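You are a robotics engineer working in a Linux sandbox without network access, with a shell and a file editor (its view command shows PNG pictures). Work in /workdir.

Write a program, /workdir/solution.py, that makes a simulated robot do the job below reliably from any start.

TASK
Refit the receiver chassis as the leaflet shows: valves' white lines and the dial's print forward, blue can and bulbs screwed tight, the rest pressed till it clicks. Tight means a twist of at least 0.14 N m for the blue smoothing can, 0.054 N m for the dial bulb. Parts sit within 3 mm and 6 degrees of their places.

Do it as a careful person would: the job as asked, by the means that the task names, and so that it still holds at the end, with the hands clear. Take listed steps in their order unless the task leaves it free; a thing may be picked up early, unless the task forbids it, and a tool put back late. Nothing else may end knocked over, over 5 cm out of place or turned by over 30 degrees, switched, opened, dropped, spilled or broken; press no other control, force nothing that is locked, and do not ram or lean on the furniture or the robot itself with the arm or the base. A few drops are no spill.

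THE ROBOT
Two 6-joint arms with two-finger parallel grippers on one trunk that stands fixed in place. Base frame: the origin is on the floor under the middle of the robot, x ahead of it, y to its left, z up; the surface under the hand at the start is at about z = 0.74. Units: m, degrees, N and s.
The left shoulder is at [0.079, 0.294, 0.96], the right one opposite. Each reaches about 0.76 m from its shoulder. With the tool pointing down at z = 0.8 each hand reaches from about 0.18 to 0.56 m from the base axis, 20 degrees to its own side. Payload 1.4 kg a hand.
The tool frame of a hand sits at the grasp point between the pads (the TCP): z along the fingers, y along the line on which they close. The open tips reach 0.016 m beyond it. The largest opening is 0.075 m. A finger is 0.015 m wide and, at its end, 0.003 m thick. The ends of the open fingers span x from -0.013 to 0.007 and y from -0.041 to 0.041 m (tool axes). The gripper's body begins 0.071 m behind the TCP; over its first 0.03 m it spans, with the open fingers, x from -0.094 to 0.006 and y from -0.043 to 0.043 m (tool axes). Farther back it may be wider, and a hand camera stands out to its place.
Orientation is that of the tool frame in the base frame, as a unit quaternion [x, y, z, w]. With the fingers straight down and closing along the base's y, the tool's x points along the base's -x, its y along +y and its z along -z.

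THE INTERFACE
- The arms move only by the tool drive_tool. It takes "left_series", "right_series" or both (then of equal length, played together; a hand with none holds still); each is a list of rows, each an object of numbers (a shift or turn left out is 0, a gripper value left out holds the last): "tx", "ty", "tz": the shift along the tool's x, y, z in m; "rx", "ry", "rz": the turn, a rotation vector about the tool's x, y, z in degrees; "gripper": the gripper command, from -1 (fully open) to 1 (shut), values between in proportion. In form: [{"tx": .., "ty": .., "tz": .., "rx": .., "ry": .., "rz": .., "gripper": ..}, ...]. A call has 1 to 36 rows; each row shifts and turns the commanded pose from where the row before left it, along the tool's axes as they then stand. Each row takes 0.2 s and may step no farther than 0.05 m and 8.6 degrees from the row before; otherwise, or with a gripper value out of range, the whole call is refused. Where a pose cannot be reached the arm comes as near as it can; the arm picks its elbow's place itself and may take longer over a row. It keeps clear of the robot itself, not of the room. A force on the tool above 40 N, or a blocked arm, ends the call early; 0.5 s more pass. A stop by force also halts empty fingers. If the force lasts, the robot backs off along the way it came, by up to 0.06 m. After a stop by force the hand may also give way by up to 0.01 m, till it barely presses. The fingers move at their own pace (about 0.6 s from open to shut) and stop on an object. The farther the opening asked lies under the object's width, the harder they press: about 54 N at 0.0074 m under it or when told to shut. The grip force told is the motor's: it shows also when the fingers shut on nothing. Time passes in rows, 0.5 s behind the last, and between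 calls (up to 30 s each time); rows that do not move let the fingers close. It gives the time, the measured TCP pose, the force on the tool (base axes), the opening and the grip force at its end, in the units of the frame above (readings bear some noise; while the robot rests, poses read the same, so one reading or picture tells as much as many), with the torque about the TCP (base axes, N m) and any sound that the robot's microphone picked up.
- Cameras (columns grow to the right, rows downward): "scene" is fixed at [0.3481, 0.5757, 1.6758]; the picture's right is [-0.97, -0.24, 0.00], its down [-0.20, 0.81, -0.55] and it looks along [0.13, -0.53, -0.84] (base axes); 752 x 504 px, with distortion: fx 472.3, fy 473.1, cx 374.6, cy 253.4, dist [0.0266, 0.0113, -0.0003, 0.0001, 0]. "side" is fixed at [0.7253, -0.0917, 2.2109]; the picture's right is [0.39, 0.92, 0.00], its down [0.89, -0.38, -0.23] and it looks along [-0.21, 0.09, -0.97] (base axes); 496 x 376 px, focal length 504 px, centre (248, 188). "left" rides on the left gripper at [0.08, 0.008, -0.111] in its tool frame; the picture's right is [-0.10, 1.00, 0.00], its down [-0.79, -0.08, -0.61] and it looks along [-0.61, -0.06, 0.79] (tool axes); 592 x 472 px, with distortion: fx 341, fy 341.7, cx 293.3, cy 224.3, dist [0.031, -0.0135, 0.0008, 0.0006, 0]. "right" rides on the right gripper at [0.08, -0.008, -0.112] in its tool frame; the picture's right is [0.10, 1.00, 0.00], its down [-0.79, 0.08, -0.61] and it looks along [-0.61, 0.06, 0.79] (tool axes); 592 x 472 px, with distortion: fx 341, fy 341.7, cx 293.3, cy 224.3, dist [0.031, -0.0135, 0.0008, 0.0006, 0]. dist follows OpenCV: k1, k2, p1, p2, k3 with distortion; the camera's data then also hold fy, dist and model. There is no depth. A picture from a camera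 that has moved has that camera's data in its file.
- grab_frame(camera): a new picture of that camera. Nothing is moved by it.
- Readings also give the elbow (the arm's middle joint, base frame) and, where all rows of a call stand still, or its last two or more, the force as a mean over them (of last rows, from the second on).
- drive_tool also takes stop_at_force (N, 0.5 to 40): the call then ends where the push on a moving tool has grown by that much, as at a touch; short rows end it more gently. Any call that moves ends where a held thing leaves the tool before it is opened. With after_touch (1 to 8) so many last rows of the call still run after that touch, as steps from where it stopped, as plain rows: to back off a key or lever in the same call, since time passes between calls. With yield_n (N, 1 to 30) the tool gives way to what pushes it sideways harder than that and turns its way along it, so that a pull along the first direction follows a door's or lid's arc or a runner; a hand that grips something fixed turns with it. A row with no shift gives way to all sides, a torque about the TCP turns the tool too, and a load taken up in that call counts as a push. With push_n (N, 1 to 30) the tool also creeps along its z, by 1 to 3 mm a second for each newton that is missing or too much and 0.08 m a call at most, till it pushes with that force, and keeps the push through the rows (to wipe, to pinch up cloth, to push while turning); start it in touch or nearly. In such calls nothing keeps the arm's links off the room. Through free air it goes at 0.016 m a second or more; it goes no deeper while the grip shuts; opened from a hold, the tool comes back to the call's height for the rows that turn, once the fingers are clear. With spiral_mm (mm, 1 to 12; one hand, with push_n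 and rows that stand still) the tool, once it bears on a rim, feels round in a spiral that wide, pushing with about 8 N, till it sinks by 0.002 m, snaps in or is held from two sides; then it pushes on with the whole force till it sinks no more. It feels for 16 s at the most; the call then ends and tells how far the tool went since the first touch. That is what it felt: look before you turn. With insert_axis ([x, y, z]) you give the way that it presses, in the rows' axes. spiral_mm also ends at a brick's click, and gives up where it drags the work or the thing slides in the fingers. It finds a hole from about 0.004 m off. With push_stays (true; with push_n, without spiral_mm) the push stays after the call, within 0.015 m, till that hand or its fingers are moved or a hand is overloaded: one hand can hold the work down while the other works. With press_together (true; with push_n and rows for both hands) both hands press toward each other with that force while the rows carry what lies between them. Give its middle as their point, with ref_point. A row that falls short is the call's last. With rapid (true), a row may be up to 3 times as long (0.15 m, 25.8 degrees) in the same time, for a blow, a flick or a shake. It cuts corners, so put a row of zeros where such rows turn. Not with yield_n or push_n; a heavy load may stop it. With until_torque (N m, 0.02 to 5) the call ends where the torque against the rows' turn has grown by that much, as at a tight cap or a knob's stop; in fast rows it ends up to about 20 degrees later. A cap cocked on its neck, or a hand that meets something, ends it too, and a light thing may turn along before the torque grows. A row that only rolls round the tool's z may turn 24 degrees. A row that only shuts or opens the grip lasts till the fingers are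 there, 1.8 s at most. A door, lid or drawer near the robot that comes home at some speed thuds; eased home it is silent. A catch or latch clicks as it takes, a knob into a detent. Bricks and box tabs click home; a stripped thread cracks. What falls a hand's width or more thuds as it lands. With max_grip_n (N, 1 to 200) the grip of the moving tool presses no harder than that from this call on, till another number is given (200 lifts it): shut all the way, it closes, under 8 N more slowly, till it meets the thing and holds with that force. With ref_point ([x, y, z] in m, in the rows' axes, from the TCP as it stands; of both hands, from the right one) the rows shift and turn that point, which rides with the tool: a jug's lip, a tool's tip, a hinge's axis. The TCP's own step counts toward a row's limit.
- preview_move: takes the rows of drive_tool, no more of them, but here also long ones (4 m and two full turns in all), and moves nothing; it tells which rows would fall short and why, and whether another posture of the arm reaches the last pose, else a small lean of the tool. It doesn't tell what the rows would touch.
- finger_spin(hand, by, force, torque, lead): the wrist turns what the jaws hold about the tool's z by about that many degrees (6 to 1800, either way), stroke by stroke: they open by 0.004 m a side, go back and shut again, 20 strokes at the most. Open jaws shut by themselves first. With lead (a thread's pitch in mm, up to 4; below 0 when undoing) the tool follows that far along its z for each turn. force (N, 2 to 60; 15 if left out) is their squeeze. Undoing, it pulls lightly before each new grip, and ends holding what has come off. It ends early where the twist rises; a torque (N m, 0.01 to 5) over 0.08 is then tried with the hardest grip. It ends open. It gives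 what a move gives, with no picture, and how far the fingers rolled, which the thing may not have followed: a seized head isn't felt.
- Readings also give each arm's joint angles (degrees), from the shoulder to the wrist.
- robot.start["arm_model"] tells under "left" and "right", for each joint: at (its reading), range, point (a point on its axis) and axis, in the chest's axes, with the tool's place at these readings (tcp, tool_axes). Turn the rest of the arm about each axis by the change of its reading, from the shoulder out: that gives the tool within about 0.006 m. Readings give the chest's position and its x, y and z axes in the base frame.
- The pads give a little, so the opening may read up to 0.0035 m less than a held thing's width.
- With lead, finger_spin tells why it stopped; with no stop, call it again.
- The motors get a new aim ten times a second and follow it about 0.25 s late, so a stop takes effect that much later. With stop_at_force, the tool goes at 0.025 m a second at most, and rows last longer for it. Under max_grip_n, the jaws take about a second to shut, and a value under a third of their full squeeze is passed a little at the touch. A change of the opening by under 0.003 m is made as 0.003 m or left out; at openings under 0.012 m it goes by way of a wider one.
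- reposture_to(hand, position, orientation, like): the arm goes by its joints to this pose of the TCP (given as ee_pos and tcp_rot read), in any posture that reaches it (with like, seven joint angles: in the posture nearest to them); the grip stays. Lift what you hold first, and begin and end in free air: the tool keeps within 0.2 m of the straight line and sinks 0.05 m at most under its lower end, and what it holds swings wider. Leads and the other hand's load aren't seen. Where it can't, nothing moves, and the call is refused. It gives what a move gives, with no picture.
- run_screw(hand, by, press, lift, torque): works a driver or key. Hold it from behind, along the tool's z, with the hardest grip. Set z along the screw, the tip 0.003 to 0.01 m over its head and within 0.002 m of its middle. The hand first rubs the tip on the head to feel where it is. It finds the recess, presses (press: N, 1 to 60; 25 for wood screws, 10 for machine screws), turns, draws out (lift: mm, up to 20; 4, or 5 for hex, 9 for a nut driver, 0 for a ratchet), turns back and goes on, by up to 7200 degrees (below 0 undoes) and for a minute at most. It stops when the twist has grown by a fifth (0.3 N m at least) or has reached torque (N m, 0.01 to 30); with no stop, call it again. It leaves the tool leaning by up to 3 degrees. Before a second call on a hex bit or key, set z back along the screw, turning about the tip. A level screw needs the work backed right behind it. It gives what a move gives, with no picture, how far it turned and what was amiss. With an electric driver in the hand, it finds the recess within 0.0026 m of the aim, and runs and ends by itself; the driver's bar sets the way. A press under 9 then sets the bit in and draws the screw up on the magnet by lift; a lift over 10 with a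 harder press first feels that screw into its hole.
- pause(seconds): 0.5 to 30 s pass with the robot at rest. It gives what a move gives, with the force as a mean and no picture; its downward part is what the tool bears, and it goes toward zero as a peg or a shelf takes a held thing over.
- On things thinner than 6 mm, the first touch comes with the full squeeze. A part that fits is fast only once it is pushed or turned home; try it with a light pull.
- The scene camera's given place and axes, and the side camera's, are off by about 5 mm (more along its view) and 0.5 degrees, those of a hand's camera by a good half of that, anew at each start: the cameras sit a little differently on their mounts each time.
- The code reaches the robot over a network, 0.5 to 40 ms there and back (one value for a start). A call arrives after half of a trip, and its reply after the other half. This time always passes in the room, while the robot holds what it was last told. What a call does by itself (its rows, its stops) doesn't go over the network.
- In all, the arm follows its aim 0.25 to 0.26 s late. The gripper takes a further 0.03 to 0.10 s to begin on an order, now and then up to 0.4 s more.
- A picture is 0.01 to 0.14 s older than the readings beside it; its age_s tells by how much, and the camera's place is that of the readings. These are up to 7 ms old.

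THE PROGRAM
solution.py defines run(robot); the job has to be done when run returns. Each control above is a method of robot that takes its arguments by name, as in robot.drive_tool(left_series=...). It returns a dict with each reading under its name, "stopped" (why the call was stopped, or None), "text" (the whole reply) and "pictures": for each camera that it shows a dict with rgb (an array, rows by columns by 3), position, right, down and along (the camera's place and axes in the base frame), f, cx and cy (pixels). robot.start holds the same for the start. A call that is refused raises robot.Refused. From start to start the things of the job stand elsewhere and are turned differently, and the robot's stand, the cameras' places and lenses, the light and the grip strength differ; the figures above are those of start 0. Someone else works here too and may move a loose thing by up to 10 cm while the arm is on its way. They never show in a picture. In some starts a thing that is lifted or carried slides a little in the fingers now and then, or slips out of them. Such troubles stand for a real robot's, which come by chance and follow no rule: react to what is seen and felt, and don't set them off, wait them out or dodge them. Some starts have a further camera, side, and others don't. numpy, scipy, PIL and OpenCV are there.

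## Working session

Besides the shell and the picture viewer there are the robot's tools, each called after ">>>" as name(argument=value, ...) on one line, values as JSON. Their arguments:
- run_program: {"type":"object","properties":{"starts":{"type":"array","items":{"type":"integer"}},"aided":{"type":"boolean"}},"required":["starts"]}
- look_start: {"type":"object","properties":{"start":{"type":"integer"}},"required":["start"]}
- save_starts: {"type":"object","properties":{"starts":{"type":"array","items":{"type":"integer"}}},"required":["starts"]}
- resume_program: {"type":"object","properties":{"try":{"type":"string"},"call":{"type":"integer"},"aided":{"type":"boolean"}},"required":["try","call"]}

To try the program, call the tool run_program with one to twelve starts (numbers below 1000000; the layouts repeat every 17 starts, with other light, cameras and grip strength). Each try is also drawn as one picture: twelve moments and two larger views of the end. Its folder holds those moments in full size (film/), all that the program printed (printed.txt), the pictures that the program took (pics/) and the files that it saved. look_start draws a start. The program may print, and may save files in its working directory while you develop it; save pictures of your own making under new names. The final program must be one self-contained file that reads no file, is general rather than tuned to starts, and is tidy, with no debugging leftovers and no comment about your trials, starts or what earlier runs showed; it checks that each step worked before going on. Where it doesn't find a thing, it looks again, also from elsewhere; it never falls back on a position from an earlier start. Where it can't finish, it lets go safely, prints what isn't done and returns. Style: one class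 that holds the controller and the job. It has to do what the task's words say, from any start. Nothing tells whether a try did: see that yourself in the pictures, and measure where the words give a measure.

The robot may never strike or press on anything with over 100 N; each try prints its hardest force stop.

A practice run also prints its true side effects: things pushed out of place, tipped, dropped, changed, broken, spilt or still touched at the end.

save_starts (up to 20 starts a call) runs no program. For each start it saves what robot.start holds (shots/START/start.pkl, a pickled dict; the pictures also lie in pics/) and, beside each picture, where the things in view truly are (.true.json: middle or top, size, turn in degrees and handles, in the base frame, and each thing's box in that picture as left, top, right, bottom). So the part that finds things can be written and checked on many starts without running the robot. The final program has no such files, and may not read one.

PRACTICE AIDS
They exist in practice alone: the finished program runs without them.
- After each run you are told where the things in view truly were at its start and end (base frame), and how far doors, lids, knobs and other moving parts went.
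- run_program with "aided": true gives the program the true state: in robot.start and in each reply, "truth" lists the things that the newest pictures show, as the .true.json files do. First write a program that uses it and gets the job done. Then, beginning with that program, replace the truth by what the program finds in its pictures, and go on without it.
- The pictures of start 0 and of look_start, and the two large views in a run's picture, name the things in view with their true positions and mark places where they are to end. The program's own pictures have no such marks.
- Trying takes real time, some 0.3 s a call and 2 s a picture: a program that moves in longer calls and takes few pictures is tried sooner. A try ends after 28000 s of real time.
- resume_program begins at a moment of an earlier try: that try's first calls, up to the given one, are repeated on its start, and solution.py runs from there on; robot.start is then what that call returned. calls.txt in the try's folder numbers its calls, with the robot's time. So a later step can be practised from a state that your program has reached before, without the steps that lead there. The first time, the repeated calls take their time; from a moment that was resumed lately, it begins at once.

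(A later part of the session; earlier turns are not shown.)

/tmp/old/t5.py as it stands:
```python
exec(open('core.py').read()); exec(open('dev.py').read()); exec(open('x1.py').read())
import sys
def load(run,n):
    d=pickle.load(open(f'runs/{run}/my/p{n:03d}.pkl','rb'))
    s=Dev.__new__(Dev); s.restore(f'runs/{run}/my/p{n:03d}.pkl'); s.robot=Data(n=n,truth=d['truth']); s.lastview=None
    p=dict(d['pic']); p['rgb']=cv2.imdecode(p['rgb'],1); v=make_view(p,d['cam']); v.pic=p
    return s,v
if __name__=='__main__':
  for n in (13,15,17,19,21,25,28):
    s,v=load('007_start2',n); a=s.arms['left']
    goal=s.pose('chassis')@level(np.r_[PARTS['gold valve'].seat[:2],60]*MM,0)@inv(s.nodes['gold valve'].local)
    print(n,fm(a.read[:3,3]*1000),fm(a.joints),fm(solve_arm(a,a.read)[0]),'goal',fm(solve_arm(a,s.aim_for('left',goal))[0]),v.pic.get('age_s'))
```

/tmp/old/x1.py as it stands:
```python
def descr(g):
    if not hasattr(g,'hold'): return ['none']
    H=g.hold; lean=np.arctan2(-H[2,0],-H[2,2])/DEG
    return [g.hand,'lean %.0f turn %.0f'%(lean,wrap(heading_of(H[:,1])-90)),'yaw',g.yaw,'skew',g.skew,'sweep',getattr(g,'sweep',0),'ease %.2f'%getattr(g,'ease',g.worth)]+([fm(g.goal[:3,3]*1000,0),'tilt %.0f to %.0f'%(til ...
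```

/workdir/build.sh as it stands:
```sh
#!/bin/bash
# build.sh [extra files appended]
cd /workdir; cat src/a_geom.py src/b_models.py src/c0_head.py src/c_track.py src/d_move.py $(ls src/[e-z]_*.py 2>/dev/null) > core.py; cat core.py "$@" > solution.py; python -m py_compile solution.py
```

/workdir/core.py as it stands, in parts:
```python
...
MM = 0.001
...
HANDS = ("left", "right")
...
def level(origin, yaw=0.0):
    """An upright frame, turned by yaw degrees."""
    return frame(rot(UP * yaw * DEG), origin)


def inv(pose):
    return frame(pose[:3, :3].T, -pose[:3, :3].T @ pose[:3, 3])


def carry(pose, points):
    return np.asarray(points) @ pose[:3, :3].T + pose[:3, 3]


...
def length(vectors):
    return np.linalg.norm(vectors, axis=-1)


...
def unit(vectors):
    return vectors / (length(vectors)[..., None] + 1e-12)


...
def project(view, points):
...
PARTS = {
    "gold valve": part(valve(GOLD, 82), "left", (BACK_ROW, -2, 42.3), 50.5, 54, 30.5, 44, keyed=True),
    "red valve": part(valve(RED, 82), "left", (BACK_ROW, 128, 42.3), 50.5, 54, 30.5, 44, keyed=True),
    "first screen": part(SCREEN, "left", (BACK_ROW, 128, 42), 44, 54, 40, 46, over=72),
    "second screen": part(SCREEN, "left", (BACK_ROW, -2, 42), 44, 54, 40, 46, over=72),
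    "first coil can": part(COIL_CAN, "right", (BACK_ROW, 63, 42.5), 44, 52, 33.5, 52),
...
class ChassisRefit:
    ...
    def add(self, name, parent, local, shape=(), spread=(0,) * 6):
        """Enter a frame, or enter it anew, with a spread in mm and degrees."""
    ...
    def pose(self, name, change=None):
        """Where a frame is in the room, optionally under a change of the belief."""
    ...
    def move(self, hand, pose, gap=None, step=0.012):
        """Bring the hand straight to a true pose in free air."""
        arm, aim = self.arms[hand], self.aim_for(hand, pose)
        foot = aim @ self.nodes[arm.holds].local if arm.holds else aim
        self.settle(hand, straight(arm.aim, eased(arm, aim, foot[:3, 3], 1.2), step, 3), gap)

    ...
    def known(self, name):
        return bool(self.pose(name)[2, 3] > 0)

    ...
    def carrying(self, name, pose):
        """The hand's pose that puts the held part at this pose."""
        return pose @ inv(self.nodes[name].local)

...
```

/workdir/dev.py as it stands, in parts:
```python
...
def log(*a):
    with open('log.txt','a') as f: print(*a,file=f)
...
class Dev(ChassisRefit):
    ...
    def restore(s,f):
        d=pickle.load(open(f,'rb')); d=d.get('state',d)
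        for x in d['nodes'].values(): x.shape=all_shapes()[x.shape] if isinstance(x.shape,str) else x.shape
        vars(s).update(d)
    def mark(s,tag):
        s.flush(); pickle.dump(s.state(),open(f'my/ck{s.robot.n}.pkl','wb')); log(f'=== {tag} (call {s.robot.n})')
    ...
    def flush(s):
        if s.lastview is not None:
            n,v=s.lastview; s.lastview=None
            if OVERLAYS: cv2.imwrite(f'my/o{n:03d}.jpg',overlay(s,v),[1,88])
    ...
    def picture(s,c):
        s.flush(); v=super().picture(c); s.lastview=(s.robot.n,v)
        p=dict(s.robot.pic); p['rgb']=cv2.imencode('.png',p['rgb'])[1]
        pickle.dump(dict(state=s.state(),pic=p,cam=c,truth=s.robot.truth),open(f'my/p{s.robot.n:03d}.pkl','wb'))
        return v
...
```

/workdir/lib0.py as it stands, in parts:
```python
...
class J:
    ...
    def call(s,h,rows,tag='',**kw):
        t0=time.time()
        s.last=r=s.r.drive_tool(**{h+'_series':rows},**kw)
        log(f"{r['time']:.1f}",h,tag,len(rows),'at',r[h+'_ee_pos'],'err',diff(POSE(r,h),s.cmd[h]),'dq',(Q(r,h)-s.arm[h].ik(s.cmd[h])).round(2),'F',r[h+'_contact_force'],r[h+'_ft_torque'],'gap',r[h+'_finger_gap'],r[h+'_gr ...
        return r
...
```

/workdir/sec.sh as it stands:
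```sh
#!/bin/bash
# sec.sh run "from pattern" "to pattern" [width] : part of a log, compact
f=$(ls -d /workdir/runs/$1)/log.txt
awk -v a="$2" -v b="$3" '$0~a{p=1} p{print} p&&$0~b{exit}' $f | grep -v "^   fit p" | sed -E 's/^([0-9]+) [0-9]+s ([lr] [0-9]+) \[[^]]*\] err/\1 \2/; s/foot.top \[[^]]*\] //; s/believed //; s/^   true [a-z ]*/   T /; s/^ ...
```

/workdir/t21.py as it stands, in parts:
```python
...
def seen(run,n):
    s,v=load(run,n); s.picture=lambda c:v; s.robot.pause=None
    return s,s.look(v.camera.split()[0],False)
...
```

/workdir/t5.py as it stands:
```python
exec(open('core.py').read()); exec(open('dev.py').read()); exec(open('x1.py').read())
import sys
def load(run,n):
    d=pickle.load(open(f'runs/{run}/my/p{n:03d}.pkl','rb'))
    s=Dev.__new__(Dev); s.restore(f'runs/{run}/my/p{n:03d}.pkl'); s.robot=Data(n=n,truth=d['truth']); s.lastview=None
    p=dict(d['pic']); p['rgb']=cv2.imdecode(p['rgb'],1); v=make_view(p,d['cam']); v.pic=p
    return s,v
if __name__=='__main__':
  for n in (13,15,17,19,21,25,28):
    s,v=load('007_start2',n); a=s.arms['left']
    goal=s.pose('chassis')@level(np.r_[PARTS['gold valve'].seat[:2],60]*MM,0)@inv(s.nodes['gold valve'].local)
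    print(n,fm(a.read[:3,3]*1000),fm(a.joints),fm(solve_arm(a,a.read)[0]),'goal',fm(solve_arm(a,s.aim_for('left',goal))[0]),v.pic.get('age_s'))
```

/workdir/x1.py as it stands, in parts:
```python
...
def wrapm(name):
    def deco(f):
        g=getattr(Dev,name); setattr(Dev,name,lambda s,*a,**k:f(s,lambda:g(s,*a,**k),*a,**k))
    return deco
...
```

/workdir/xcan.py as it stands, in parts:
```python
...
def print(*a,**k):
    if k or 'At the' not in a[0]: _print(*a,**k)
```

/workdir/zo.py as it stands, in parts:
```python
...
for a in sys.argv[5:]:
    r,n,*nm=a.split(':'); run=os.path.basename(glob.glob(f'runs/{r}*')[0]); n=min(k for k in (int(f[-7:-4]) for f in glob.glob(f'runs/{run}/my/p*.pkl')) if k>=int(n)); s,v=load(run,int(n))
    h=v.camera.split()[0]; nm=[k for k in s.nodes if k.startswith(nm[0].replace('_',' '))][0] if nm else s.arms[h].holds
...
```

```bash
cd /workdir; ./sec.sh 058_start227 "=== fetch dial" "XXX" 200; echo; ./sec.sh 058_start230 "=== fetch dial" "XXX" 200
```

```text
=== fetch dial glass (call 485)
PLAN dial glass fitting right lean 10 turn 90 yaw 0 skew -12 sweep 0 ease .29
486 r 24 z850.1 [2.5 1.9 2.6 .0 .1 .3] F [1 0 0] [.00 -.02 .04] gap 28.6 .1  
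 p487r dial glass .67 in hand [8.3 1.5 54.3]
488 r 11 z797.9 [1.5 1.0 2.6 -.1 .2 .4] F [-0 0 0] [.00 -.01 -.02] gap 28.6 .0  
 p489r dial glass .49 in hand [-4.7 -.3 3.7]
490 r 1 z797.9 [2.0 1.0 2.8 -.1 .1 .3] F [-0 -0 -0] [.01 -.04 -.03] gap 3.3 56.1  
491 r 12 z823.6 [.3 1.3 .3 .1 .5 .0] F [0 -0 -2] [-.02 .01 .02] gap 3.3 56.1  
 p492r off [51.5 -402.6] h 31.0 tilt .7 ch .53 held .79
 T [508 -410 799] yaw -79 tilt 0 | [499.9 -414.5 799.0] yaw -80 tilt .7 
=== enter dial glass (call 492)
494 r 42 z875.9 [-1.3 -.2 -5.2 -.7 .6 .3] F [7 5 -0] [-.03 .03 .00] gap 3.3 55.8  
 p495r off [-3.2 -3.6] h 79.8 tilt .9 ch .68 held .78
 T [479 -10 848] yaw -3 tilt 1 | [474.5 -12.9 847.8] yaw -3 tilt .9 
496 l 15 z1023.5 [-2.2 .5 -1.3 -.1 -.3 -.6] F [-1 0 -0] [.00 .00 .00] gap 75.0 .0  
 p497l off [-3.2 -4.3] h 79.9 tilt .9 ch .64 held .66
 T [479 -10 848] yaw -3 tilt 1 | [474.5 -13.2 847.9] yaw -3 tilt .9 
498 l 15 z981.4 [-.8 .6 .1 .1 -.2 -.3] F [0 1 1] [-.03 .01 -.01] gap 75.0 .1  
499 r 7 z867.0 [-.7 0 -5.1 -.7 .6 .2] F [2 2 -1] [-.01 .00 .00] gap 3.3 56.1  
 p500r off [1.2 1.4] h 71.4 tilt .7 ch .68 held .77
 T [483 -5 840] yaw -4 tilt 0 | [478.7 -8.3 839.3] yaw -4 tilt .7 
501 r 7 z871.2 [-.5 1.1 0 -.3 .6 .3] F [-4 -3 -1] [.02 -.02 -.01] gap 3.3 56.1  
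 p502r off [-.2 1.0] h 75.7 tilt .5 ch .68 held .76
 T [482 -5 844] yaw -4 tilt 0 | [477.4 -8.5 843.7] yaw -4 tilt .5 
503 r 7 z862.7 [-1.8 -.3 -5.8 -.9 .8 .4] F [3 3 -1] [.03 .00 .01] gap 3.3 56.1  
 p504r off [-1.5 -1.1] h 66.7 tilt .6 ch .69 held .78
 T [481 -6 835] yaw -3 tilt 1 | [476.2 -10.1 834.7] yaw -3 tilt .6 
505 r 7 z869.4 [.2 1.0 -1.6 -.3 .5 .4] F [1 2 -1] [.02 -.02 -.01] gap 3.3 55.8  
 p506r off [.1 2.1] h 73.3 tilt .3 ch .69 held .77
 T [482 -4 842] yaw -3 tilt 0 | [477.8 -7.3 841.3] yaw -4 tilt .3 
507 r 7 z867.9 [.5 .0 -1.5 -.3 .3 .2] F [2 2 -0] [-.03 .00 -.05] gap 3.3 56.0  
 p508r off [1.5 .2] h 71.8 tilt .3 ch .69 held .76
 T [484 -5 840] yaw -4 tilt 1 | [479.0 -9.1 839.8] yaw -4 tilt .3 
509 r 18 z844.4 [.9 .9 -1.7 -.1 0 .1] F [4 3 -0] [-.03 .02 -.01] gap 3.3 55.5  
 p510r off [-.3 -.5] h 49.5 tilt .6 ch .67 held .75
 T [482 -6 818] yaw -4 tilt 1 | [477.5 -9.6 817.5] yaw -4 tilt .6 
=== press dial glass (call 510)
511 r 12 z836.5 [-.2 .4 -.3 -.2 .2 .2] F [8 5 0] [-.11 .05 .01] gap 3.3 56.2  
 p512r off [-.1 -.1] h 41.6 tilt .5 ch .66 held .74
 T [482 -6 810] yaw -4 tilt 0 | [477.5 -9.6 809.6] yaw -4 tilt .5 
513 r 16 z840.3 [.0 .6 3.5 -.1 0 .2] F [-7 -4 -2] [.02 .01 .03] gap 3.3 56.0  
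 p514r off [.4 .6] h 46.0 tilt .7 ch .67 held .73
 T [483 -5 814] yaw -4 tilt 0 | [478.0 -9.0 814.0] yaw -4 tilt .7 
515 r 20 z836.5 [-.3 .8 -.3 -.4 .1 .1] F [-1 1 0] [.01 -.02 .02] gap 3.3 55.6  
 p516r off [0 .7] h 41.7 tilt .9 ch .67 held .74
 T [482 -5 810] yaw -4 tilt 0 | [477.6 -9.0 809.7] yaw -4 tilt .9 
517 r 26 z836.0 [-.2 1.0 -.8 -.3 .5 .2] F [-7 -5 -1] [.02 .01 -.02] gap 3.3 56.1  
 p518r off [-.4 1.3] h 41.7 tilt 1.0 ch .68 held .75
 T [482 -5 810] yaw -4 tilt 0 | [477.4 -8.4 809.7] yaw -4 tilt 1.0 
519 r 1 z838.0 [.4 .8 1.5 -.3 .2 .1] F [-1 -0 -1] [.02 -.05 .00] gap 28.4 .1  
520 r 9 z868.4 [-.4 1.1 -1.0 -.6 .4 .3] F [3 2 0] [-.01 .02 .02] gap 28.4 .1  
 p521r dial glass .82 in hand [1.5 -2.8 33.5]
LEFT dial glass 
SEAT dial glass [0 .0 .1 .0 0 .1]
 T [482 -5 810] yaw -4 tilt 0 | [477.7 -9.2 810.1] yaw -4 tilt .0 
522 r 21 z987.7 [1.9 .6 3.8 -.5 .1 .3] F [0 0 1] [-.01 .02 -.04] gap 28.4 .1  

=== fetch dial glass (call 596)
PLAN dial glass fitting right lean 35 turn 90 yaw 0 skew -20 sweep 0 ease .94
597 r 23 z843.5 [2.6 -.4 -.5 -.1 .2 -.1] F [1 0 -1] [.01 .02 .01] gap 28.7 .1  
 p598r dial glass .50 in hand [29.6 0 51.0]
599 r 11 z784.7 [1.9 .5 -1.3 -.2 .3 .1] F [1 -1 -0] [.03 .04 .00] gap 28.7 .1  
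 p600r dial glass .53 in hand [-4.8 -1.0 -.3]
601 r 7 z787.3 [1.3 -1.6 -2.4 -.4 .4 -.1] F [-6 1 0] [-.03 -.05 .03] gap 28.7 .0  
 p602r dial glass .53 in hand [-5.0 .6 3.2]
603 r 1 z788.1 [1.8 -.5 -1.7 -.3 .6 .1] F [0 1 1] [.00 -.03 .01] gap 3.2 53.3  
604 r 12 z811.8 [-2.4 .6 -6.2 .2 1.3 .1] F [-1 -0 -1] [-.01 .00 .01] gap 3.2 53.0  
 p605r off [62.2 -405.7] h 27.0 tilt 2.0 ch .00 held .70
 T [566 -405 797] yaw 268 tilt 1 | [581.1 -400.7 795.0] yaw -91 tilt 2.0 
=== enter dial glass (call 605)
607 r 44 z877.3 [.4 -1.9 -5.3 -.7 .7 -.1] F [-2 -2 -1] [-.01 -.03 .00] gap 3.2 52.6  
 p608r off [.6 -6.3] h 88.6 tilt 1.7 ch .46 held .53
 T [500 -6 857] yaw 1 tilt 3 | [512.3 -3.0 856.6] yaw 1 tilt 1.7 
609 l 16 z1062.1 [-1.2 -.8 0 .0 0 0] F [0 1 -1] [-.03 .03 -.01] gap 75.1 .1  
 p610l off [.6 -5.1] h 88.8 tilt 1.6 ch .71 held .67
 T [500 -6 858] yaw 1 tilt 3 | [512.2 -2.0 856.8] yaw 1 tilt 1.6 
611 l 16 z976.9 [-.2 -.3 -.7 .1 .2 .1] F [0 1 -0] [.00 .03 .01] gap 75.1 .0  
612 r 8 z858.5 [.6 -2.5 -6.0 -.8 .6 .1] F [2 0 -1] [-.04 -.01 -.02] gap 3.2 53.2  
 p613r off [.2 -2.2] h 70.8 tilt .8 ch .50 held .63
 T [500 -2 839] yaw 1 tilt 1 | [511.4 .8 838.8] yaw 1 tilt .8 
614 r 7 z856.2 [.1 -2.8 -7.8 -.9 1.0 -.1] F [1 0 -0] [-.02 .03 -.03] gap 3.2 52.8  
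 p615r off [-1.4 .3] h 68.5 tilt .6 ch .50 held .64
 T [498 0 837] yaw 1 tilt 1 | [509.7 3.2 836.5] yaw 1 tilt .6 
616 r 7 z858.4 [.2 -2.7 -6.8 -.7 .7 -.1] F [0 1 -1] [.01 .01 .00] gap 3.2 53.0  
 p617r off [-.2 .5] h 71.0 tilt .3 ch .49 held .77
 T [499 -1 839] yaw 1 tilt 0 | [510.5 3.3 839.0] yaw .9 tilt .3 
618 r 17 z839.3 [4.1 .6 -2.2 .1 -.1 .1] F [-4 -2 -1] [-.01 -.05 -.01] gap 3.2 53.3  
 p619r off [-.6 -.8] h 52.9 tilt .7 ch .56 held .74
 T [499 -2 820] yaw 1 tilt 0 | [510.4 2.0 820.9] yaw 1 tilt .7 
=== press dial glass (call 619)
620 r 12 z828.9 [2.1 -2.5 -3.7 -.4 .6 -.1] F [-6 -3 -0] [.01 -.02 .01] gap 3.2 52.6  
 p621r off [-.1 -1.0] h 42.1 tilt .5 ch .59 held .77
 T [499 -2 810] yaw 1 tilt 0 | [510.9 2.2 810.1] yaw 1 tilt .5 
622 r 16 z829.6 [1.6 -2.3 -3.0 -.3 .3 .0] F [8 2 -1] [-.09 .02 .02] gap 3.2 52.9  
 p623r off [-.1 -.8] h 42.1 tilt .3 ch .58 held .78
 T [499 -2 810] yaw 1 tilt 0 | [510.8 2.3 810.1] yaw 1 tilt .3 
624 r 1 z829.2 [.9 -1.2 -3.4 -.3 .5 .1] F [2 2 0] [.01 -.01 .00] gap 28.4 .1  
625 r 9 z863.5 [.8 -.5 -1.5 -.3 .4 .2] F [3 2 -0] [-.02 .03 .00] gap 28.4 .1  
 p626r dial glass .80 in hand [15.0 .4 30.4]
LEFT dial glass 
SEAT dial glass [.0 0 -.1 .0 .1 .2]
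 T [499 -2 810] yaw 1 tilt 0 | [510.9 3.1 809.9] yaw 1 tilt .1 
627 r 22 z979.9 [2.0 .5 1.3 -.1 .3 .1] F [-0 0 -0] [-.02 .01 .04] gap 28.4 .0  
```

```bash
cd /workdir; cat src/f_find.py; ls runs/058_start227 runs/058_start227/my | head -40; cat > mo.py <<'EOF'
import sys,cv2,numpy as np
ims=[]
for a in sys.argv[1:]:
    r,n=a.split(':'); im=cv2.imread(f'/workdir/runs/{r}/my/o{int(n):03d}.jpg'); im=cv2.resize(im,(888,708)); cv2.putText(im,a,(5,25),0,.8,(0,255,255),2); ims.append(im)
while len(ims)%2 and len(ims)>1: ims.append(np.zeros_like(ims[0]))
cv2.imwrite('/workdir/v/a.png',np.vstack([np.hstack(ims[i:i+2]) for i in range(0,len(ims),2)]))
EOF
python mo.py 058_start227:497 058_start227:510 058_start227:518 058_start227:521
```

```text
    # ------------------------------------------------------------ finding things

    def group(self, name):
        """A thing and what stands in it."""
        return [name] + [child for child, node in self.nodes.items() if node.parent == name]

    def known(self, name):
        return bool(self.pose(name)[2, 3] > 0)

    def shape_of(self, name):
        """A part's shape; a valve's is without its white line till that has been seen."""
        return PARTS[name].shape[:-2] if name in self.unread else PARTS[name].shape

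    def middle(self, name):
        return carry(self.pose(name), middle_of(self.nodes[name].shape))

    def seek(self, view, name, places):
        """Search the picture for a thing in the fields around these places; True if it is found."""
        node, kept = self.nodes[name], self.cov.copy()
        best = Data(worth=1.9, fit=None)
        for twin, (shape, pose) in self.scene_for(view).items():
            if shape is node.shape and twin != name and self.known(twin) and pose[2, 3] > 0.05:
                view = painted_out(view, carry(pose, outline_points(shape, 3)))
        for place in places:
            self.add(name, None, place, node.shape, FIELD)
            fit = self.fit(view, self.group(name), spacing=3)
            if fit and fit.score > 0.4 and (fit.score - 0.25) * fit.count ** 0.5 > best.worth:
                best = Data(worth=(fit.score - 0.25) * fit.count ** 0.5, fit=fit, node=self.nodes[name])
                if fit.score > 0.58 and best.worth > 4:
                    break
        self.nodes[name], self.cov = best.node if best.fit else node, kept
        if best.fit:
            self.adopt(best.fit)
            self.loosen(name, (2, 2, 0, 0, 0, 1))
        return best.fit is not None

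    def inspect(self, hand, name, swing=0):
        """Look closely at where a thing is believed to be; True if it is there."""
        if name == "dial stand":
            swing -= 35
        view = self.face(hand, carry(self.pose(name), UP * 0.03), swing)
        if view.seen.get(name, 0) < 0.35 and not self.seek(view, name, [self.pose(name)]):
            return False
        for valve_name in self.unread & set(self.group(name)):
            self.read_line(view, valve_name)
        return True

    def sweep(self, hand, name):
        """Search the bench for a thing with a hand's camera, field by field."""
        places = FIXTURES[name].places
        for middle in dict.fromkeys(tuple(place[:3, 3]) for place in places):
            self.nodes[name].local = NOWHERE
            near = [place for place in places if tuple(place[:3, 3]) == middle]
            if self.seek(self.face(hand, np.array(middle)), name, near) and self.inspect(hand, name):
                return
        self.nodes[name].local = NOWHERE

    def overview(self):
        """Pictures of the fixed cameras, with the arms out of the way."""
        for hand in HANDS:
            self.park(hand)
        return [self.picture(camera) for camera in self.fixed]

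    def survey(self, doubted=()):
        """Seek from afar whatever is not where it is believed to be, then
        look at that from near by, which also shows each arm's errors."""
        views, first_time = self.overview(), not any(map(self.known, SCREENS))
        for view in views:
            self.update(view, ["bench"])
        lost, loose = {}, [name for name in FIXTURES if self.nodes[name].parent is None and name not in self.astray]
        for name in loose:
            if not any(self.update(view, self.group(name), 0.42, spacing=3) for view in views):
                lost[name] = [self.pose(name) @ level((0, 0, 0), yaw) for yaw in (0, -22, 22)] + FIXTURES[name].places
                self.nodes[name].local = NOWHERE
        for name, places in lost.items():
            if not any(self.seek(view, name, places) for view in views):
                self.nodes[name].local = places[0]
        if first_time and all(map(self.known, SCREENS)):
            self.nodes.update(zip(SCREENS, sorted(map(self.nodes.get, SCREENS), key=lambda node: node.local[0, 3])))
        for hand, name in itertools.product(HANDS[::-1], loose):
            if hand in FIXTURES[name].hands and (name in lost or name in doubted):
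                self.park(other_than(hand))
                wanted = name == "chassis" or set(self.group(name)) & set(PARTS)
                if not (self.known(name) and self.inspect(hand, name)) and wanted:
                    self.sweep(hand, name)

    def study(self, view):
        camera, scene = self.pose(view.camera), self.scene_for(view)
        if not view.camera.startswith(HANDS):
            for k, point in enumerate(np.vstack([limb(arm, arm.read) for arm in self.arms.values()])[::2]):
                scene[k] = LIMB, inv(camera) @ level(point)
        return studied(view, scene, camera)

    def gaze(self, point, swing=0):
        """A steep view of a point from the nearer hand, studied for what is odd in it."""
        hand = self.nearer_hand(level(point))
        self.park(other_than(hand))
        return self.study(self.face(hand, point, swing, 5 if swing else -5))

    def ground(self, middle, reaches, step):
        """Spots over a field of the bench, each on top of whatever is known to stand there."""
        eye = level((*middle[:2], TABLE_Z + 9))
        rays = unit(lattice((*reaches, 0), step) - 9 * UP)
        depth = cast({name: (self.nodes[name].shape, inv(eye) @ self.pose(name)) for name in self.standing()}, rays)[0]
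        spots = carry(eye, rays * np.minimum(depth, -9 / rays[:, 2])[:, None])
        return spots[spots[:, 2] < TABLE_Z + 0.115]

    def hunting_grounds(self, last):
        """Views, each with the spots to try in it and the likeness that is worth a closer
        look: first around where a part was last, then everywhere."""
        for swing in (0, 60 if last[1] > 0 else -60):
            yield self.gaze(last, swing), self.ground(last, (130, 130), 5), 0.16
        for view in map(self.study, self.overview()):
            for y in sorted((-0.24, 0.34), key=lambda y: abs(y - last[1])):
                yield view, self.ground((0.5, y), (280, 1000 * abs(y) + 30), 7), 0.25
        fields = lattice((200, 400, 0), 200) + (0.54, 0.03, last[2])
        for field in sorted(fields, key=lambda field: length(field - last)):
            yield self.gaze(field), self.ground(field, (130, 130), 6), 0.25

    def sightings(self, shape, last):
        """Points at which a stray part seems to be: plain ones at once, faint ones when all has been seen."""
        poses = [resting(shape, 0.005 * UP, *posture) for posture in POSTURES]
        tried, faint, shoulders = [NOWHERE[:2, 3]], [], [arm.points[0, :2] for arm in self.arms.values()]
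        if tilt_of(last) > 60 and last[2, 3] < TABLE_Z + 0.03:  # it lay on the mat, and will hardly have rolled far
            yield carry(last, middle_of(shape))
        for view, spots, plain in self.hunting_grounds(np.r_[last[:2, 3], TABLE_Z + 0.015]):
            spots = spots[cdist(spots[:, :2], shoulders).min(1) < FARTHEST]
            for _ in range(2):
                spots = spots[cdist(spots[:, :2], tried).min(1) > 0.04]
                if not len(spots):
                    break
                field = np.r_[spots.mean(0)[:2], TABLE_Z]
                guess = likeliest([view], shape, level(field) @ poses, spots - field)[0]
                if guess.worth < plain:
                    faint.append(guess)
                    break
                tried.append(guess.middle[:2])
                yield guess.middle
        for guess in sorted(faint, key=lambda guess: -guess.worth)[:8]:
            if length(guess.middle[:2] - tried).min() > 0.03:
                tried.append(guess.middle[:2])
                yield guess.middle

    def sharpened(self, name, views, pose):
        """Fit a part's edges in several studied views: its pose then, and how well its edges and its looks agree."""
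        shape, scores = self.shape_of(name), []
        self.add(name, None, pose, shape)
        for view in views * 2:
            if len(scores) % len(views) == 0:
                self.loosen(name, np.array([3, 3, 5, 4, 4, 0]) / (1 + len(scores)), level(middle_of(shape)))
            self.add("earlier camera", None, inv(view.back), spread=PLAY / 2)
            fit = self.update(Data(**{**vars(view), "camera": "earlier camera"}), [name], 0.25, spacing=3)
            scores.append(fit.score if fit else 0.2)
        pose = self.pose(name)
        return Data(pose=pose, edges=np.mean(scores[len(views):]),
                    worth=likeliest(views, shape, [pose], lattice((1, 1, 1), 1))[0].worth)

    def hunt(self, name):
        """Find a part that has fallen or been put elsewhere, however it lies and whichever end is which."""
        if "valve" in name:
            self.unread.add(name)
        shape, last = self.shape_of(name), self.pose(name) if self.known(name) else self.seat(name)
        enough = 0.05 + 0.16 * np.mean([solid.trust for solid in shape])
        self.add(name, None, NOWHERE, shape)
        self.hunted.add(name)
        for point in self.sightings(shape, last):
            views = [self.gaze(point, swing) for swing in (40, -40, 0)]
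            guess = pinned_down(views, shape, point)
            others = self.obstacles(but=[other for other in PARTS if "valve" in other and name in SCREENS])
            overlaps = clearance(others, carry(guess.pose, outline_points(shape, 4))) < -0.008
            if guess.worth > enough * (2 if clearance(others, [guess.middle]) < 0 else 1.3 if overlaps else 0.7):
                ways = sorted([guess.pose, upended(shape, guess.pose)], key=lambda pose: -pose[:, 2] @ last[:, 2])
                if shape is SCREEN:  # its ends look alike: they are taken to lie as they did
                    ways.pop()
                best = max((self.sharpened(name, views, way) for way in ways), key=lambda fit: fit.edges + fit.worth)
                if guess.worth + best.edges / 3 > enough + 0.12:
                    self.add(name, None, best.pose, shape)
                    self.loosen(name, (2, 2, 2, 2, 2, 0), level(middle_of(shape)))
                    return self.astray.discard(name)
                self.add(name, None, NOWHERE, shape)
        raise Trouble(f"the {name} is nowhere to be seen")

    def seek_in_stand(self, name):
        """Seek the dial glass in its stand's slot again: from flat on the bench it cannot be fitted."""
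        self.add(name, "dial stand", level(UP * HOLE_FLOOR * MM), DIAL, (0.6, 10, 0, 0.5, 0.5, 0))
        self.survey(["dial stand"])
        if not self.known(name):
            raise Trouble("the dial stand is nowhere to be seen")
        self.expect(self.look(PARTS[name].hand), name)
        self.astray.discard(name)

    def read_line(self, view, name):
        """Turn a valve in the belief to where the picture shows its white line."""
        scene = self.scene_for(view)
        pose, node = scene[name][1], self.nodes[name]
        angles = np.arange(-180, 180, 2)
        out = -np.c_[np.cos(angles * DEG), np.sin(angles * DEG), 0 * angles]
        rings = [(13.1, 13), (13.1, 15)] + [(15.4, height) for height in (27, 28.5, 30, 38.5, 40, 41.5)]
        points = carry(pose, np.array([out * radius + UP * height for radius, height in rings]) * MM)
        white = sample(view.image, project(view, points)).min(2)
        ridge = (white - np.maximum(np.roll(white, 6, 1), np.roll(white, -6, 1))) / (white + 20)
        shown = ((out @ unit(inv(pose)[:3, 3] * [1, 1, 0]) > 0.45)
                 & (cast(scene, unit(points[4]))[2] == list(scene).index(name)))
        score = np.where(shown, np.percentile(ridge, 30, axis=0), 0)
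        if score.max() < 0.15:
            return
        best = angles[sum(np.roll(score, k) for k in range(-2, 3)).argmax()]
        if name in self.unread or abs(best) > 5:
            self.add(name, node.parent, node.local @ level((0, 0, 0), best), PARTS[name].shape,
                     (1, 1, 0.3, 0.7, 0.7, 4))
            self.unread.discard(name)
runs/058_start227:
calls.txt
film
film.png
log.txt
my
pics
printed.txt
solution.py

runs/058_start227/my:
calls.pkl
ck105.pkl
ck110.pkl
ck118.pkl
ck130.pkl
ck135.pkl
ck142.pkl
ck152.pkl
ck158.pkl
ck168.pkl
ck178.pkl
ck183.pkl
ck19.pkl
ck192.pkl
ck204.pkl
ck209.pkl
ck216.pkl
ck228.pkl
ck233.pkl
ck241.pkl
ck255.pkl
ck28.pkl
ck323.pkl
ck331.pkl
ck337.pkl
ck342.pkl
ck356.pkl
ck364.pkl
ck368.pkl
```

View /workdir/v/a.png

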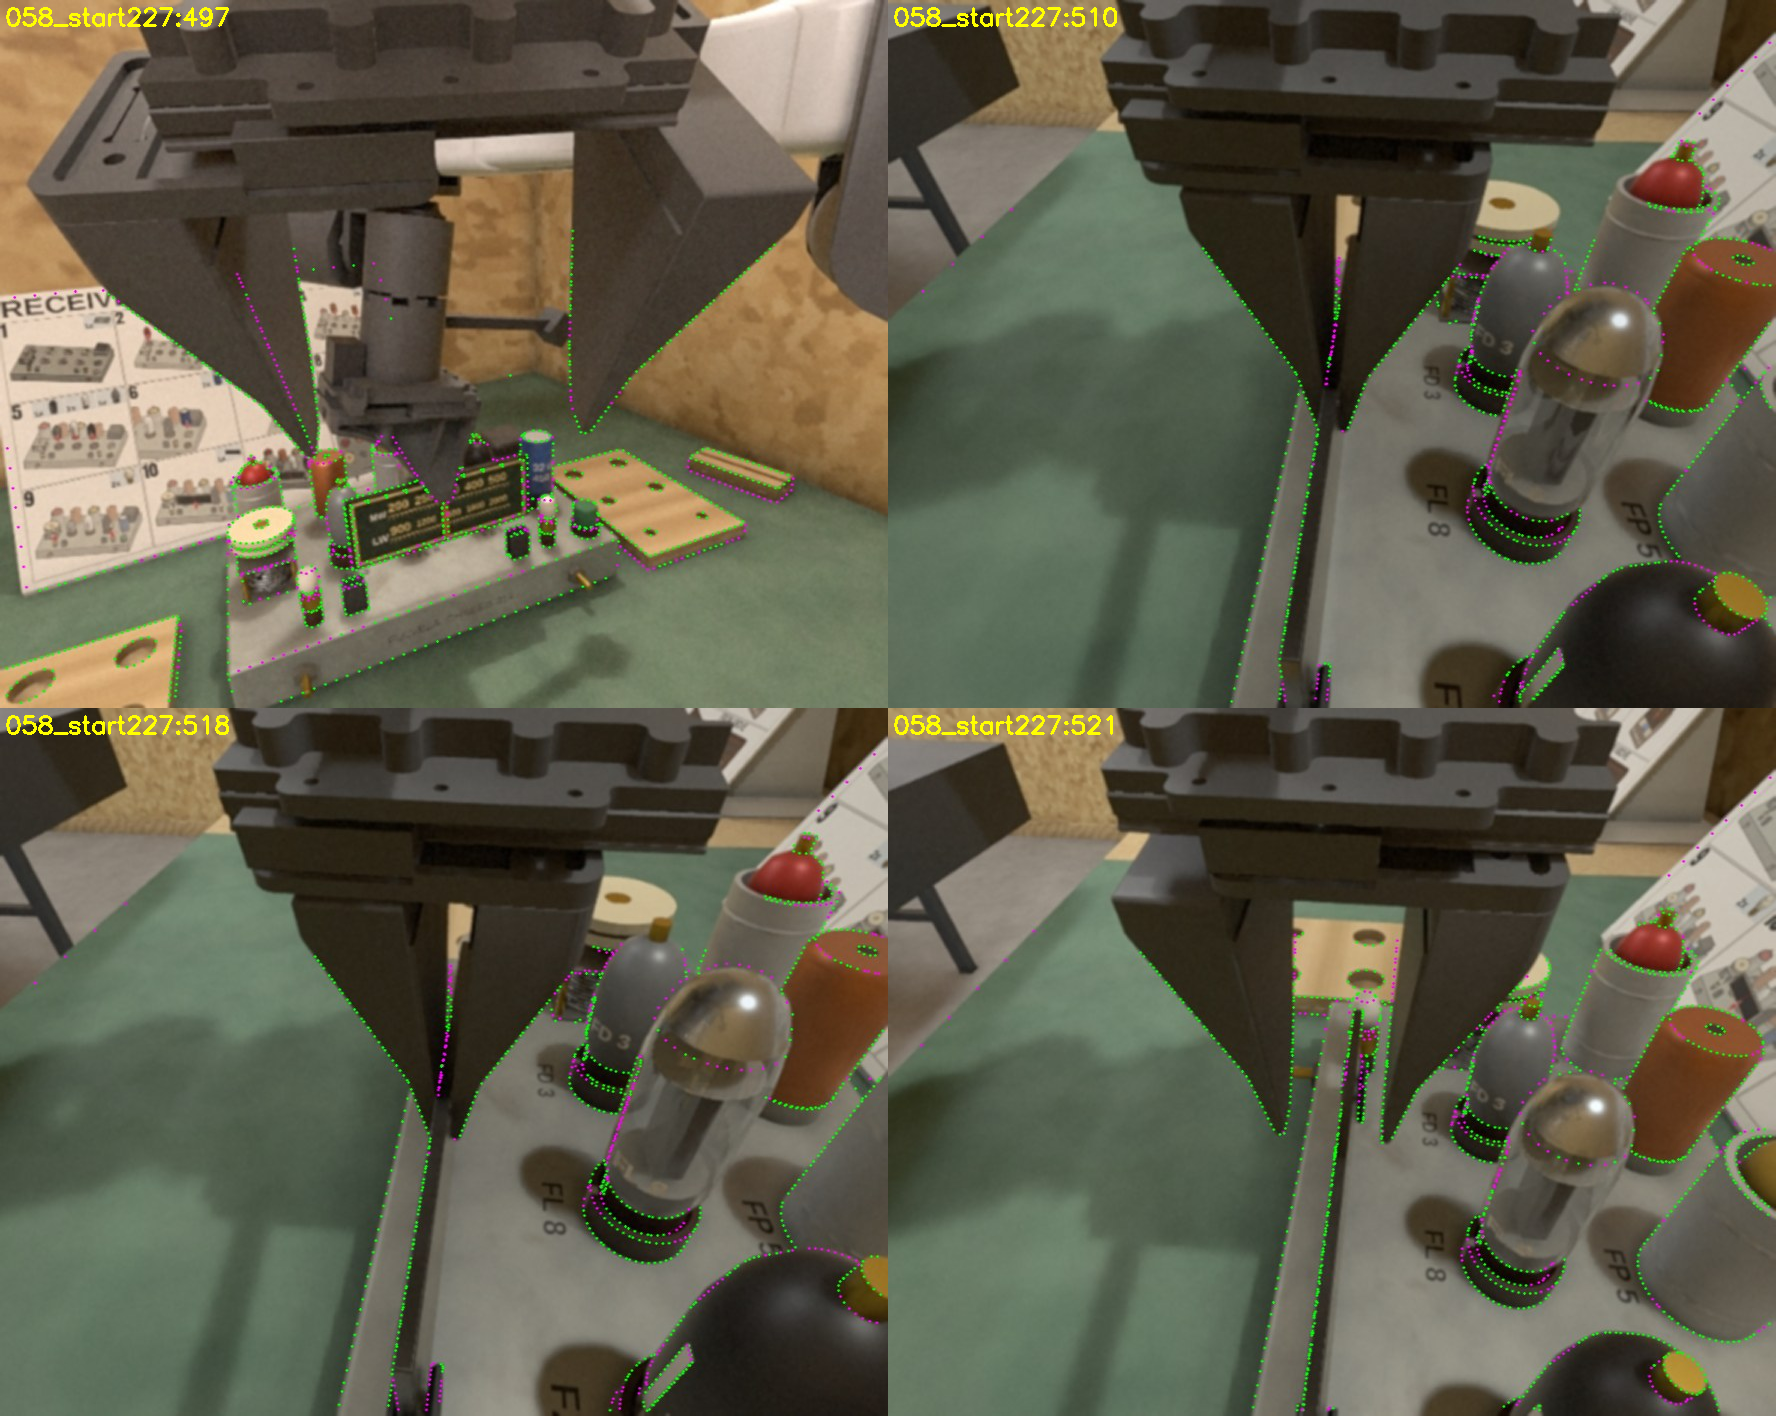

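```bash
cd /workdir; cat > t60.py <<'EOF'
exec(open('t5.py').read().split("if __name__")[0])
import glob
out=[]
for run in ('058_start227','058_start230'):
  for f in sorted(glob.glob(f'runs/{run}/my/p*.pkl')):
    n=int(f[-7:-4]); d=pickle.load(open(f,'rb'))
    if d['cam'] not in HANDS: continue
    s=Dev.__new__(Dev); s.restore(f)
    if not s.known('chassis'): continue
    cam=inv(s.pose(d['cam']+' camera'))
    for side in (1,-1):
        P=carry(s.pose('chassis'),np.array([-73.3,side*71,62])*MM); p=carry(cam,P)
        if p[2]>0.05 and abs(p[0]/p[2])<.75 and -0.1<p[1]/p[2]<.62:
            out.append((length(p),run,n,side,p, unit(P-inv(cam)[:3,3])[2]))
out.sort(key=lambda o:o[0]+0.1*o[5]); tiles=[]; seen=set()
for dist,run,n,side,p,dz in out:
    key=(run,side,n//25)
    if key in seen: continue
    seen.add(key)
    s,v=load(run,n); px=project(v,p[None])[0].astype(int); im=np.pad(v.pic['rgb'],((60,60),(60,60),(0,0)))
    t=im[px[1]+60-45:px[1]+60+45,px[0]+60-45:px[0]+60+45]
    t=(255*(t/255.)**.5).astype(np.uint8)[::-1,::-1,::-1]
    t=cv2.resize(t,None,fx=4,fy=4,interpolation=cv2.INTER_CUBIC); cv2.putText(t,f'{run[-3:]}:{n} {side} {dist:.2f}',(3,18),0,.6,(0,255,255),2); tiles.append(t)
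    if len(tiles)==12: break
cv2.imwrite('v/a.png',np.vstack([np.hstack(tiles[i:i+4]) for i in range(0,12,4)]))
EOF
python t60.py
```

```text
(no output)
```

View /workdir/v/a.png

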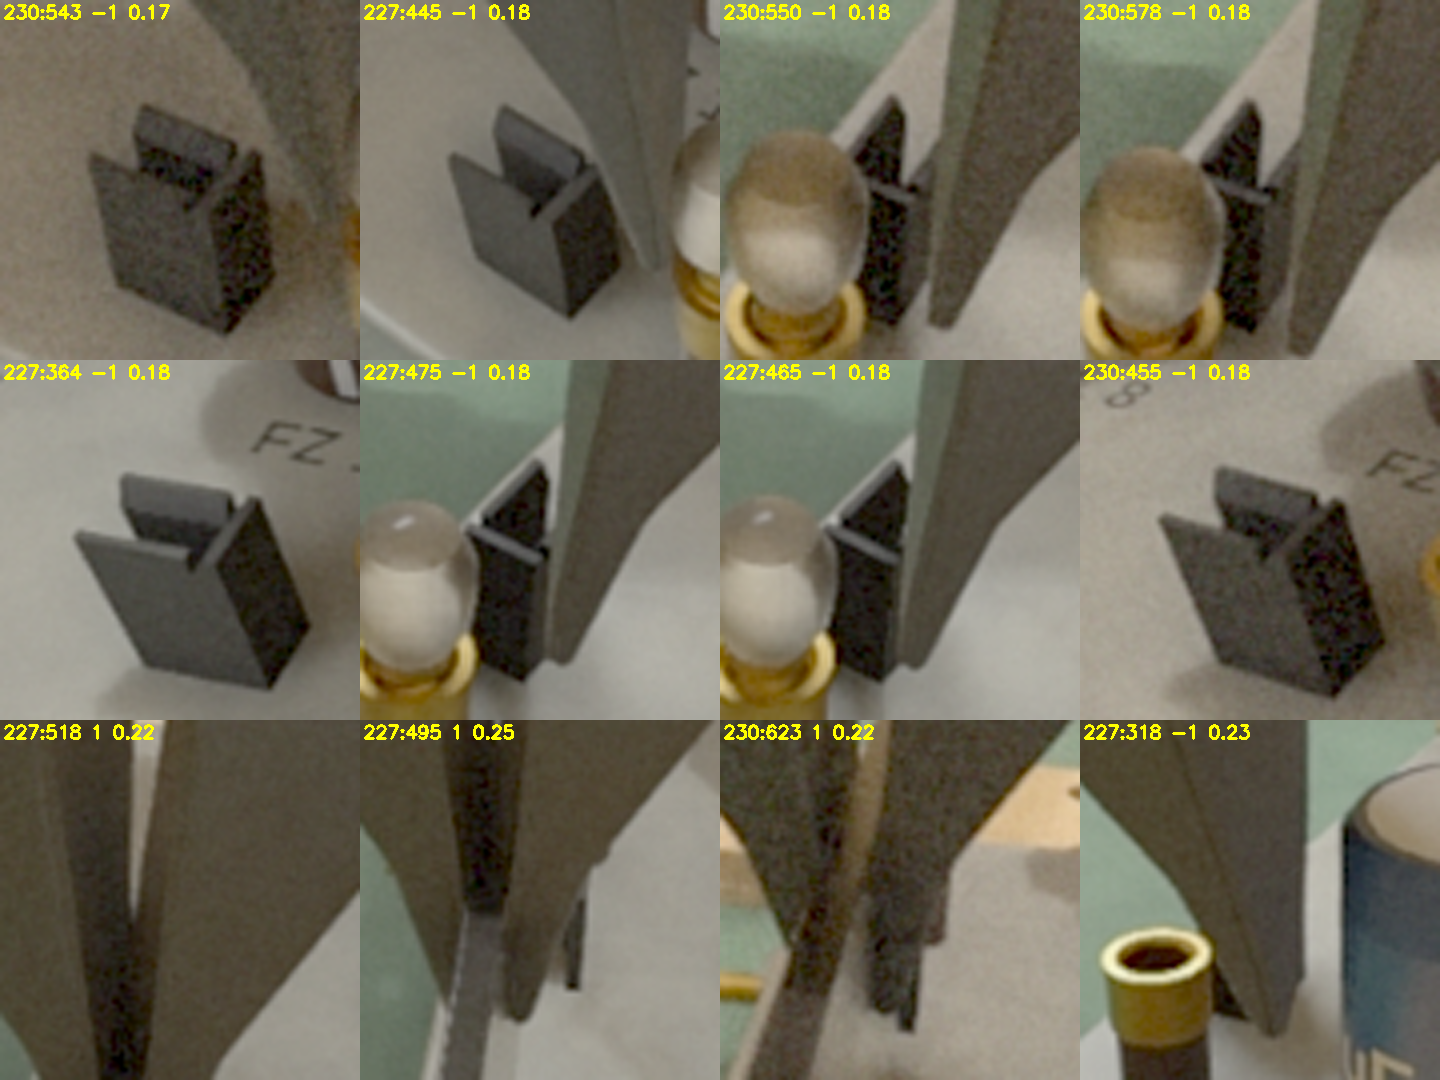

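```bash
cd /workdir; cat > xdial.py <<'EOF'

# dial only; BIAS (x mm, y mm, yaw deg) falsifies the dial's seat during the first line-up and push
BIAS=(0,0,0); RESUME=None
@wrapm('draw_back')
def _(s,call):
    log('TROUBLE',traceback.format_exc().strip().split('\n')[-1]); s.mark('draw_back'); return call()
@wrapm('fetch')
def _(s,call,n):
    s.cur=n; s.mark('fetch '+n); return call()
@wrapm('line_up')
def _(s,call,n,g,*a,**k):
    call(); s.ups=getattr(s,'ups',0)+1; log('LINED',s.ups)
    if s.ups<=BIASED and any(BIAS):
        s.move(g.hand,s.carrying(n,s.pose(n)@level((BIAS[0]*MM,BIAS[1]*MM,0),BIAS[2]))); log('BIASED',BIAS)
BIASED=1
def run(robot):
    global BIAS
    if RESUME: s=Dev(robot,*RESUME)
    else: s=Dev(robot)
    if callable(BIAS): BIAS=BIAS(robot)
    print('bias',BIAS)
    try:
        s.done|=set(PARTS)-{'dial glass'}; s.run(); s.picture('scene'); print('line-ups',s.ups)
    except Exception: log(traceback.format_exc()); print(traceback.format_exc()[-400:])
    s.flush()
EOF
cat > xb.py <<'EOF'
BIAS=(0,4,0)
EOF
./build.sh dev.py x1.py xdial.py xb.py
```

```text
(no output)
```

>>> run_program(starts=[227,230], aided=true)

```text
start 227: the program ran to its end; ended at 167 s after 72 calls; force stops 0; side effects: none; picture: runs/059_start227/film.png
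truly, at the start (base frame, m): receiver chassis middle [0.546, -0.01, 0.784], turned -94.0 degrees; black dial glass middle [0.509, -0.412, 0.774], turned -157.0 degrees; red valve middle [0.497, 0.224, 0.787], turned -68.0 degrees; gold valve middle [0.433, 0.227, 0.787], turned -128.0 degrees; grey valve middle [0.501, 0.29, 0.783], turned -83.0 degrees; glass valve middle [0.564, 0.287, 0.792], turned -108.0 degrees; black valve middle [0.561, 0.221, 0.789], turned -53.0 degrees; cream tuning drum middle [0.437, 0.293, 0.758], turned -93.0 degrees; copper coil can middle [0.601, -0.238, 0.779], turned -95.0 degrees; silver valve screen middle [0.474, 0.403, 0.771], turned -58.0 degrees; copper coil can middle [0.595, -0.304, 0.779], turned -95.0 degrees; silver valve screen middle [0.555, 0.36, 0.771], turned -81.0 degrees; blue smoothing can middle [0.531, -0.299, 0.781], turned -95.0 degrees; green voltage plug middle [0.537, -0.233, 0.758], turned -95.0 degrees; dial bulb middle [0.473, -0.228, 0.761], turned -95.0 degrees; dial bulb middle [0.468, -0.294, 0.761], turned -95.0 degrees
truly, at the end (base frame, m): receiver chassis middle [0.546, -0.01, 0.784], turned -94.0 degrees; black dial glass middle [0.482, -0.005, 0.81], turned -94.0 degrees; red valve middle [0.497, 0.224, 0.787], turned -68.0 degrees; gold valve middle [0.433, 0.227, 0.787], turned -128.0 degrees; grey valve middle [0.501, 0.29, 0.783], turned -83.0 degrees; glass valve middle [0.564, 0.287, 0.792], turned -108.0 degrees; black valve middle [0.561, 0.221, 0.789], turned -53.0 degrees; cream tuning drum middle [0.437, 0.293, 0.758], turned -93.0 degrees; copper coil can middle [0.601, -0.238, 0.779], turned -95.0 degrees; silver valve screen middle [0.474, 0.403, 0.771], turned -58.0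 degrees; copper coil can middle [0.595, -0.304, 0.779], turned -95.0 degrees; silver valve screen middle [0.555, 0.36, 0.771], turned -81.0 degrees; blue smoothing can middle [0.531, -0.299, 0.781], turned -95.0 degrees; green voltage plug middle [0.537, -0.233, 0.758], turned -95.0 degrees; dial bulb middle [0.473, -0.228, 0.761], turned -95.0 degrees; dial bulb middle [0.468, -0.294, 0.761], turned -95.0 degrees
bias (0, 4, 0)
The chassis is refitted.
line-ups 3

start 230: the program ran to its end; ended at 140 s after 56 calls; force stops 0; side effects: none; picture: runs/059_start230/film.png
truly, at the start (base frame, m): receiver chassis middle [0.563, 0.0, 0.784], turned -89.0 degrees; black dial glass middle [0.569, -0.406, 0.774], turned -162.0 degrees; red valve middle [0.484, 0.235, 0.787], turned -70.0 degrees; gold valve middle [0.42, 0.241, 0.787], turned -130.0 degrees; grey valve middle [0.49, 0.3, 0.783], turned -85.0 degrees; glass valve middle [0.554, 0.294, 0.792], turned -110.0 degrees; black valve middle [0.547, 0.229, 0.789], turned -55.0 degrees; cream tuning drum middle [0.426, 0.306, 0.758], turned -95.0 degrees; copper coil can middle [0.616, -0.221, 0.779], turned -87.0 degrees; silver valve screen middle [0.429, 0.38, 0.771], turned -69.0 degrees; copper coil can middle [0.62, -0.287, 0.779], turned -87.0 degrees; silver valve screen middle [0.689, 0.247, 0.771], turned -87.0 degrees; blue smoothing can middle [0.556, -0.29, 0.781], turned -87.0 degrees; green voltage plug middle [0.552, -0.224, 0.758], turned -87.0 degrees; dial bulb middle [0.489, -0.227, 0.761], turned -87.0 degrees; dial bulb middle [0.492, -0.293, 0.761], turned -87.0 degrees
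truly, at the end (base frame, m): receiver chassis middle [0.563, 0.0, 0.784], turned -89.0 degrees; black dial glass middle [0.499, -0.002, 0.81], turned -89.0 degrees; red valve middle [0.484, 0.235, 0.787], turned -70.0 degrees; gold valve middle [0.42, 0.241, 0.787], turned -130.0 degrees; grey valve middle [0.49, 0.3, 0.783], turned -85.0 degrees; glass valve middle [0.554, 0.294, 0.792], turned -110.0 degrees; black valve middle [0.547, 0.229, 0.789], turned -55.0 degrees; cream tuning drum middle [0.426, 0.306, 0.758], turned -95.0 degrees; copper coil can middle [0.616, -0.221, 0.779], turned -87.0 degrees; silver valve screen middle [0.429, 0.38, 0.771], turned -69.0 degrees; copper coil can middle [0.62, -0.287, 0.779], turned -87.0 degrees; silver valve screen middle [0.689, 0.247, 0.771], turned -87.0 degrees; blue smoothing can middle [0.556, -0.29, 0.781], turned -87.0 degrees; green voltage plug middle [0.552, -0.224, 0.758], turned -87.0 degrees; dial bulb middle [0.489, -0.227, 0.761], turned -87.0 degrees; dial bulb middle [0.492, -0.293, 0.761], turned -87.0 degrees
bias (0, 4, 0)
The chassis is refitted.
line-ups 2
```

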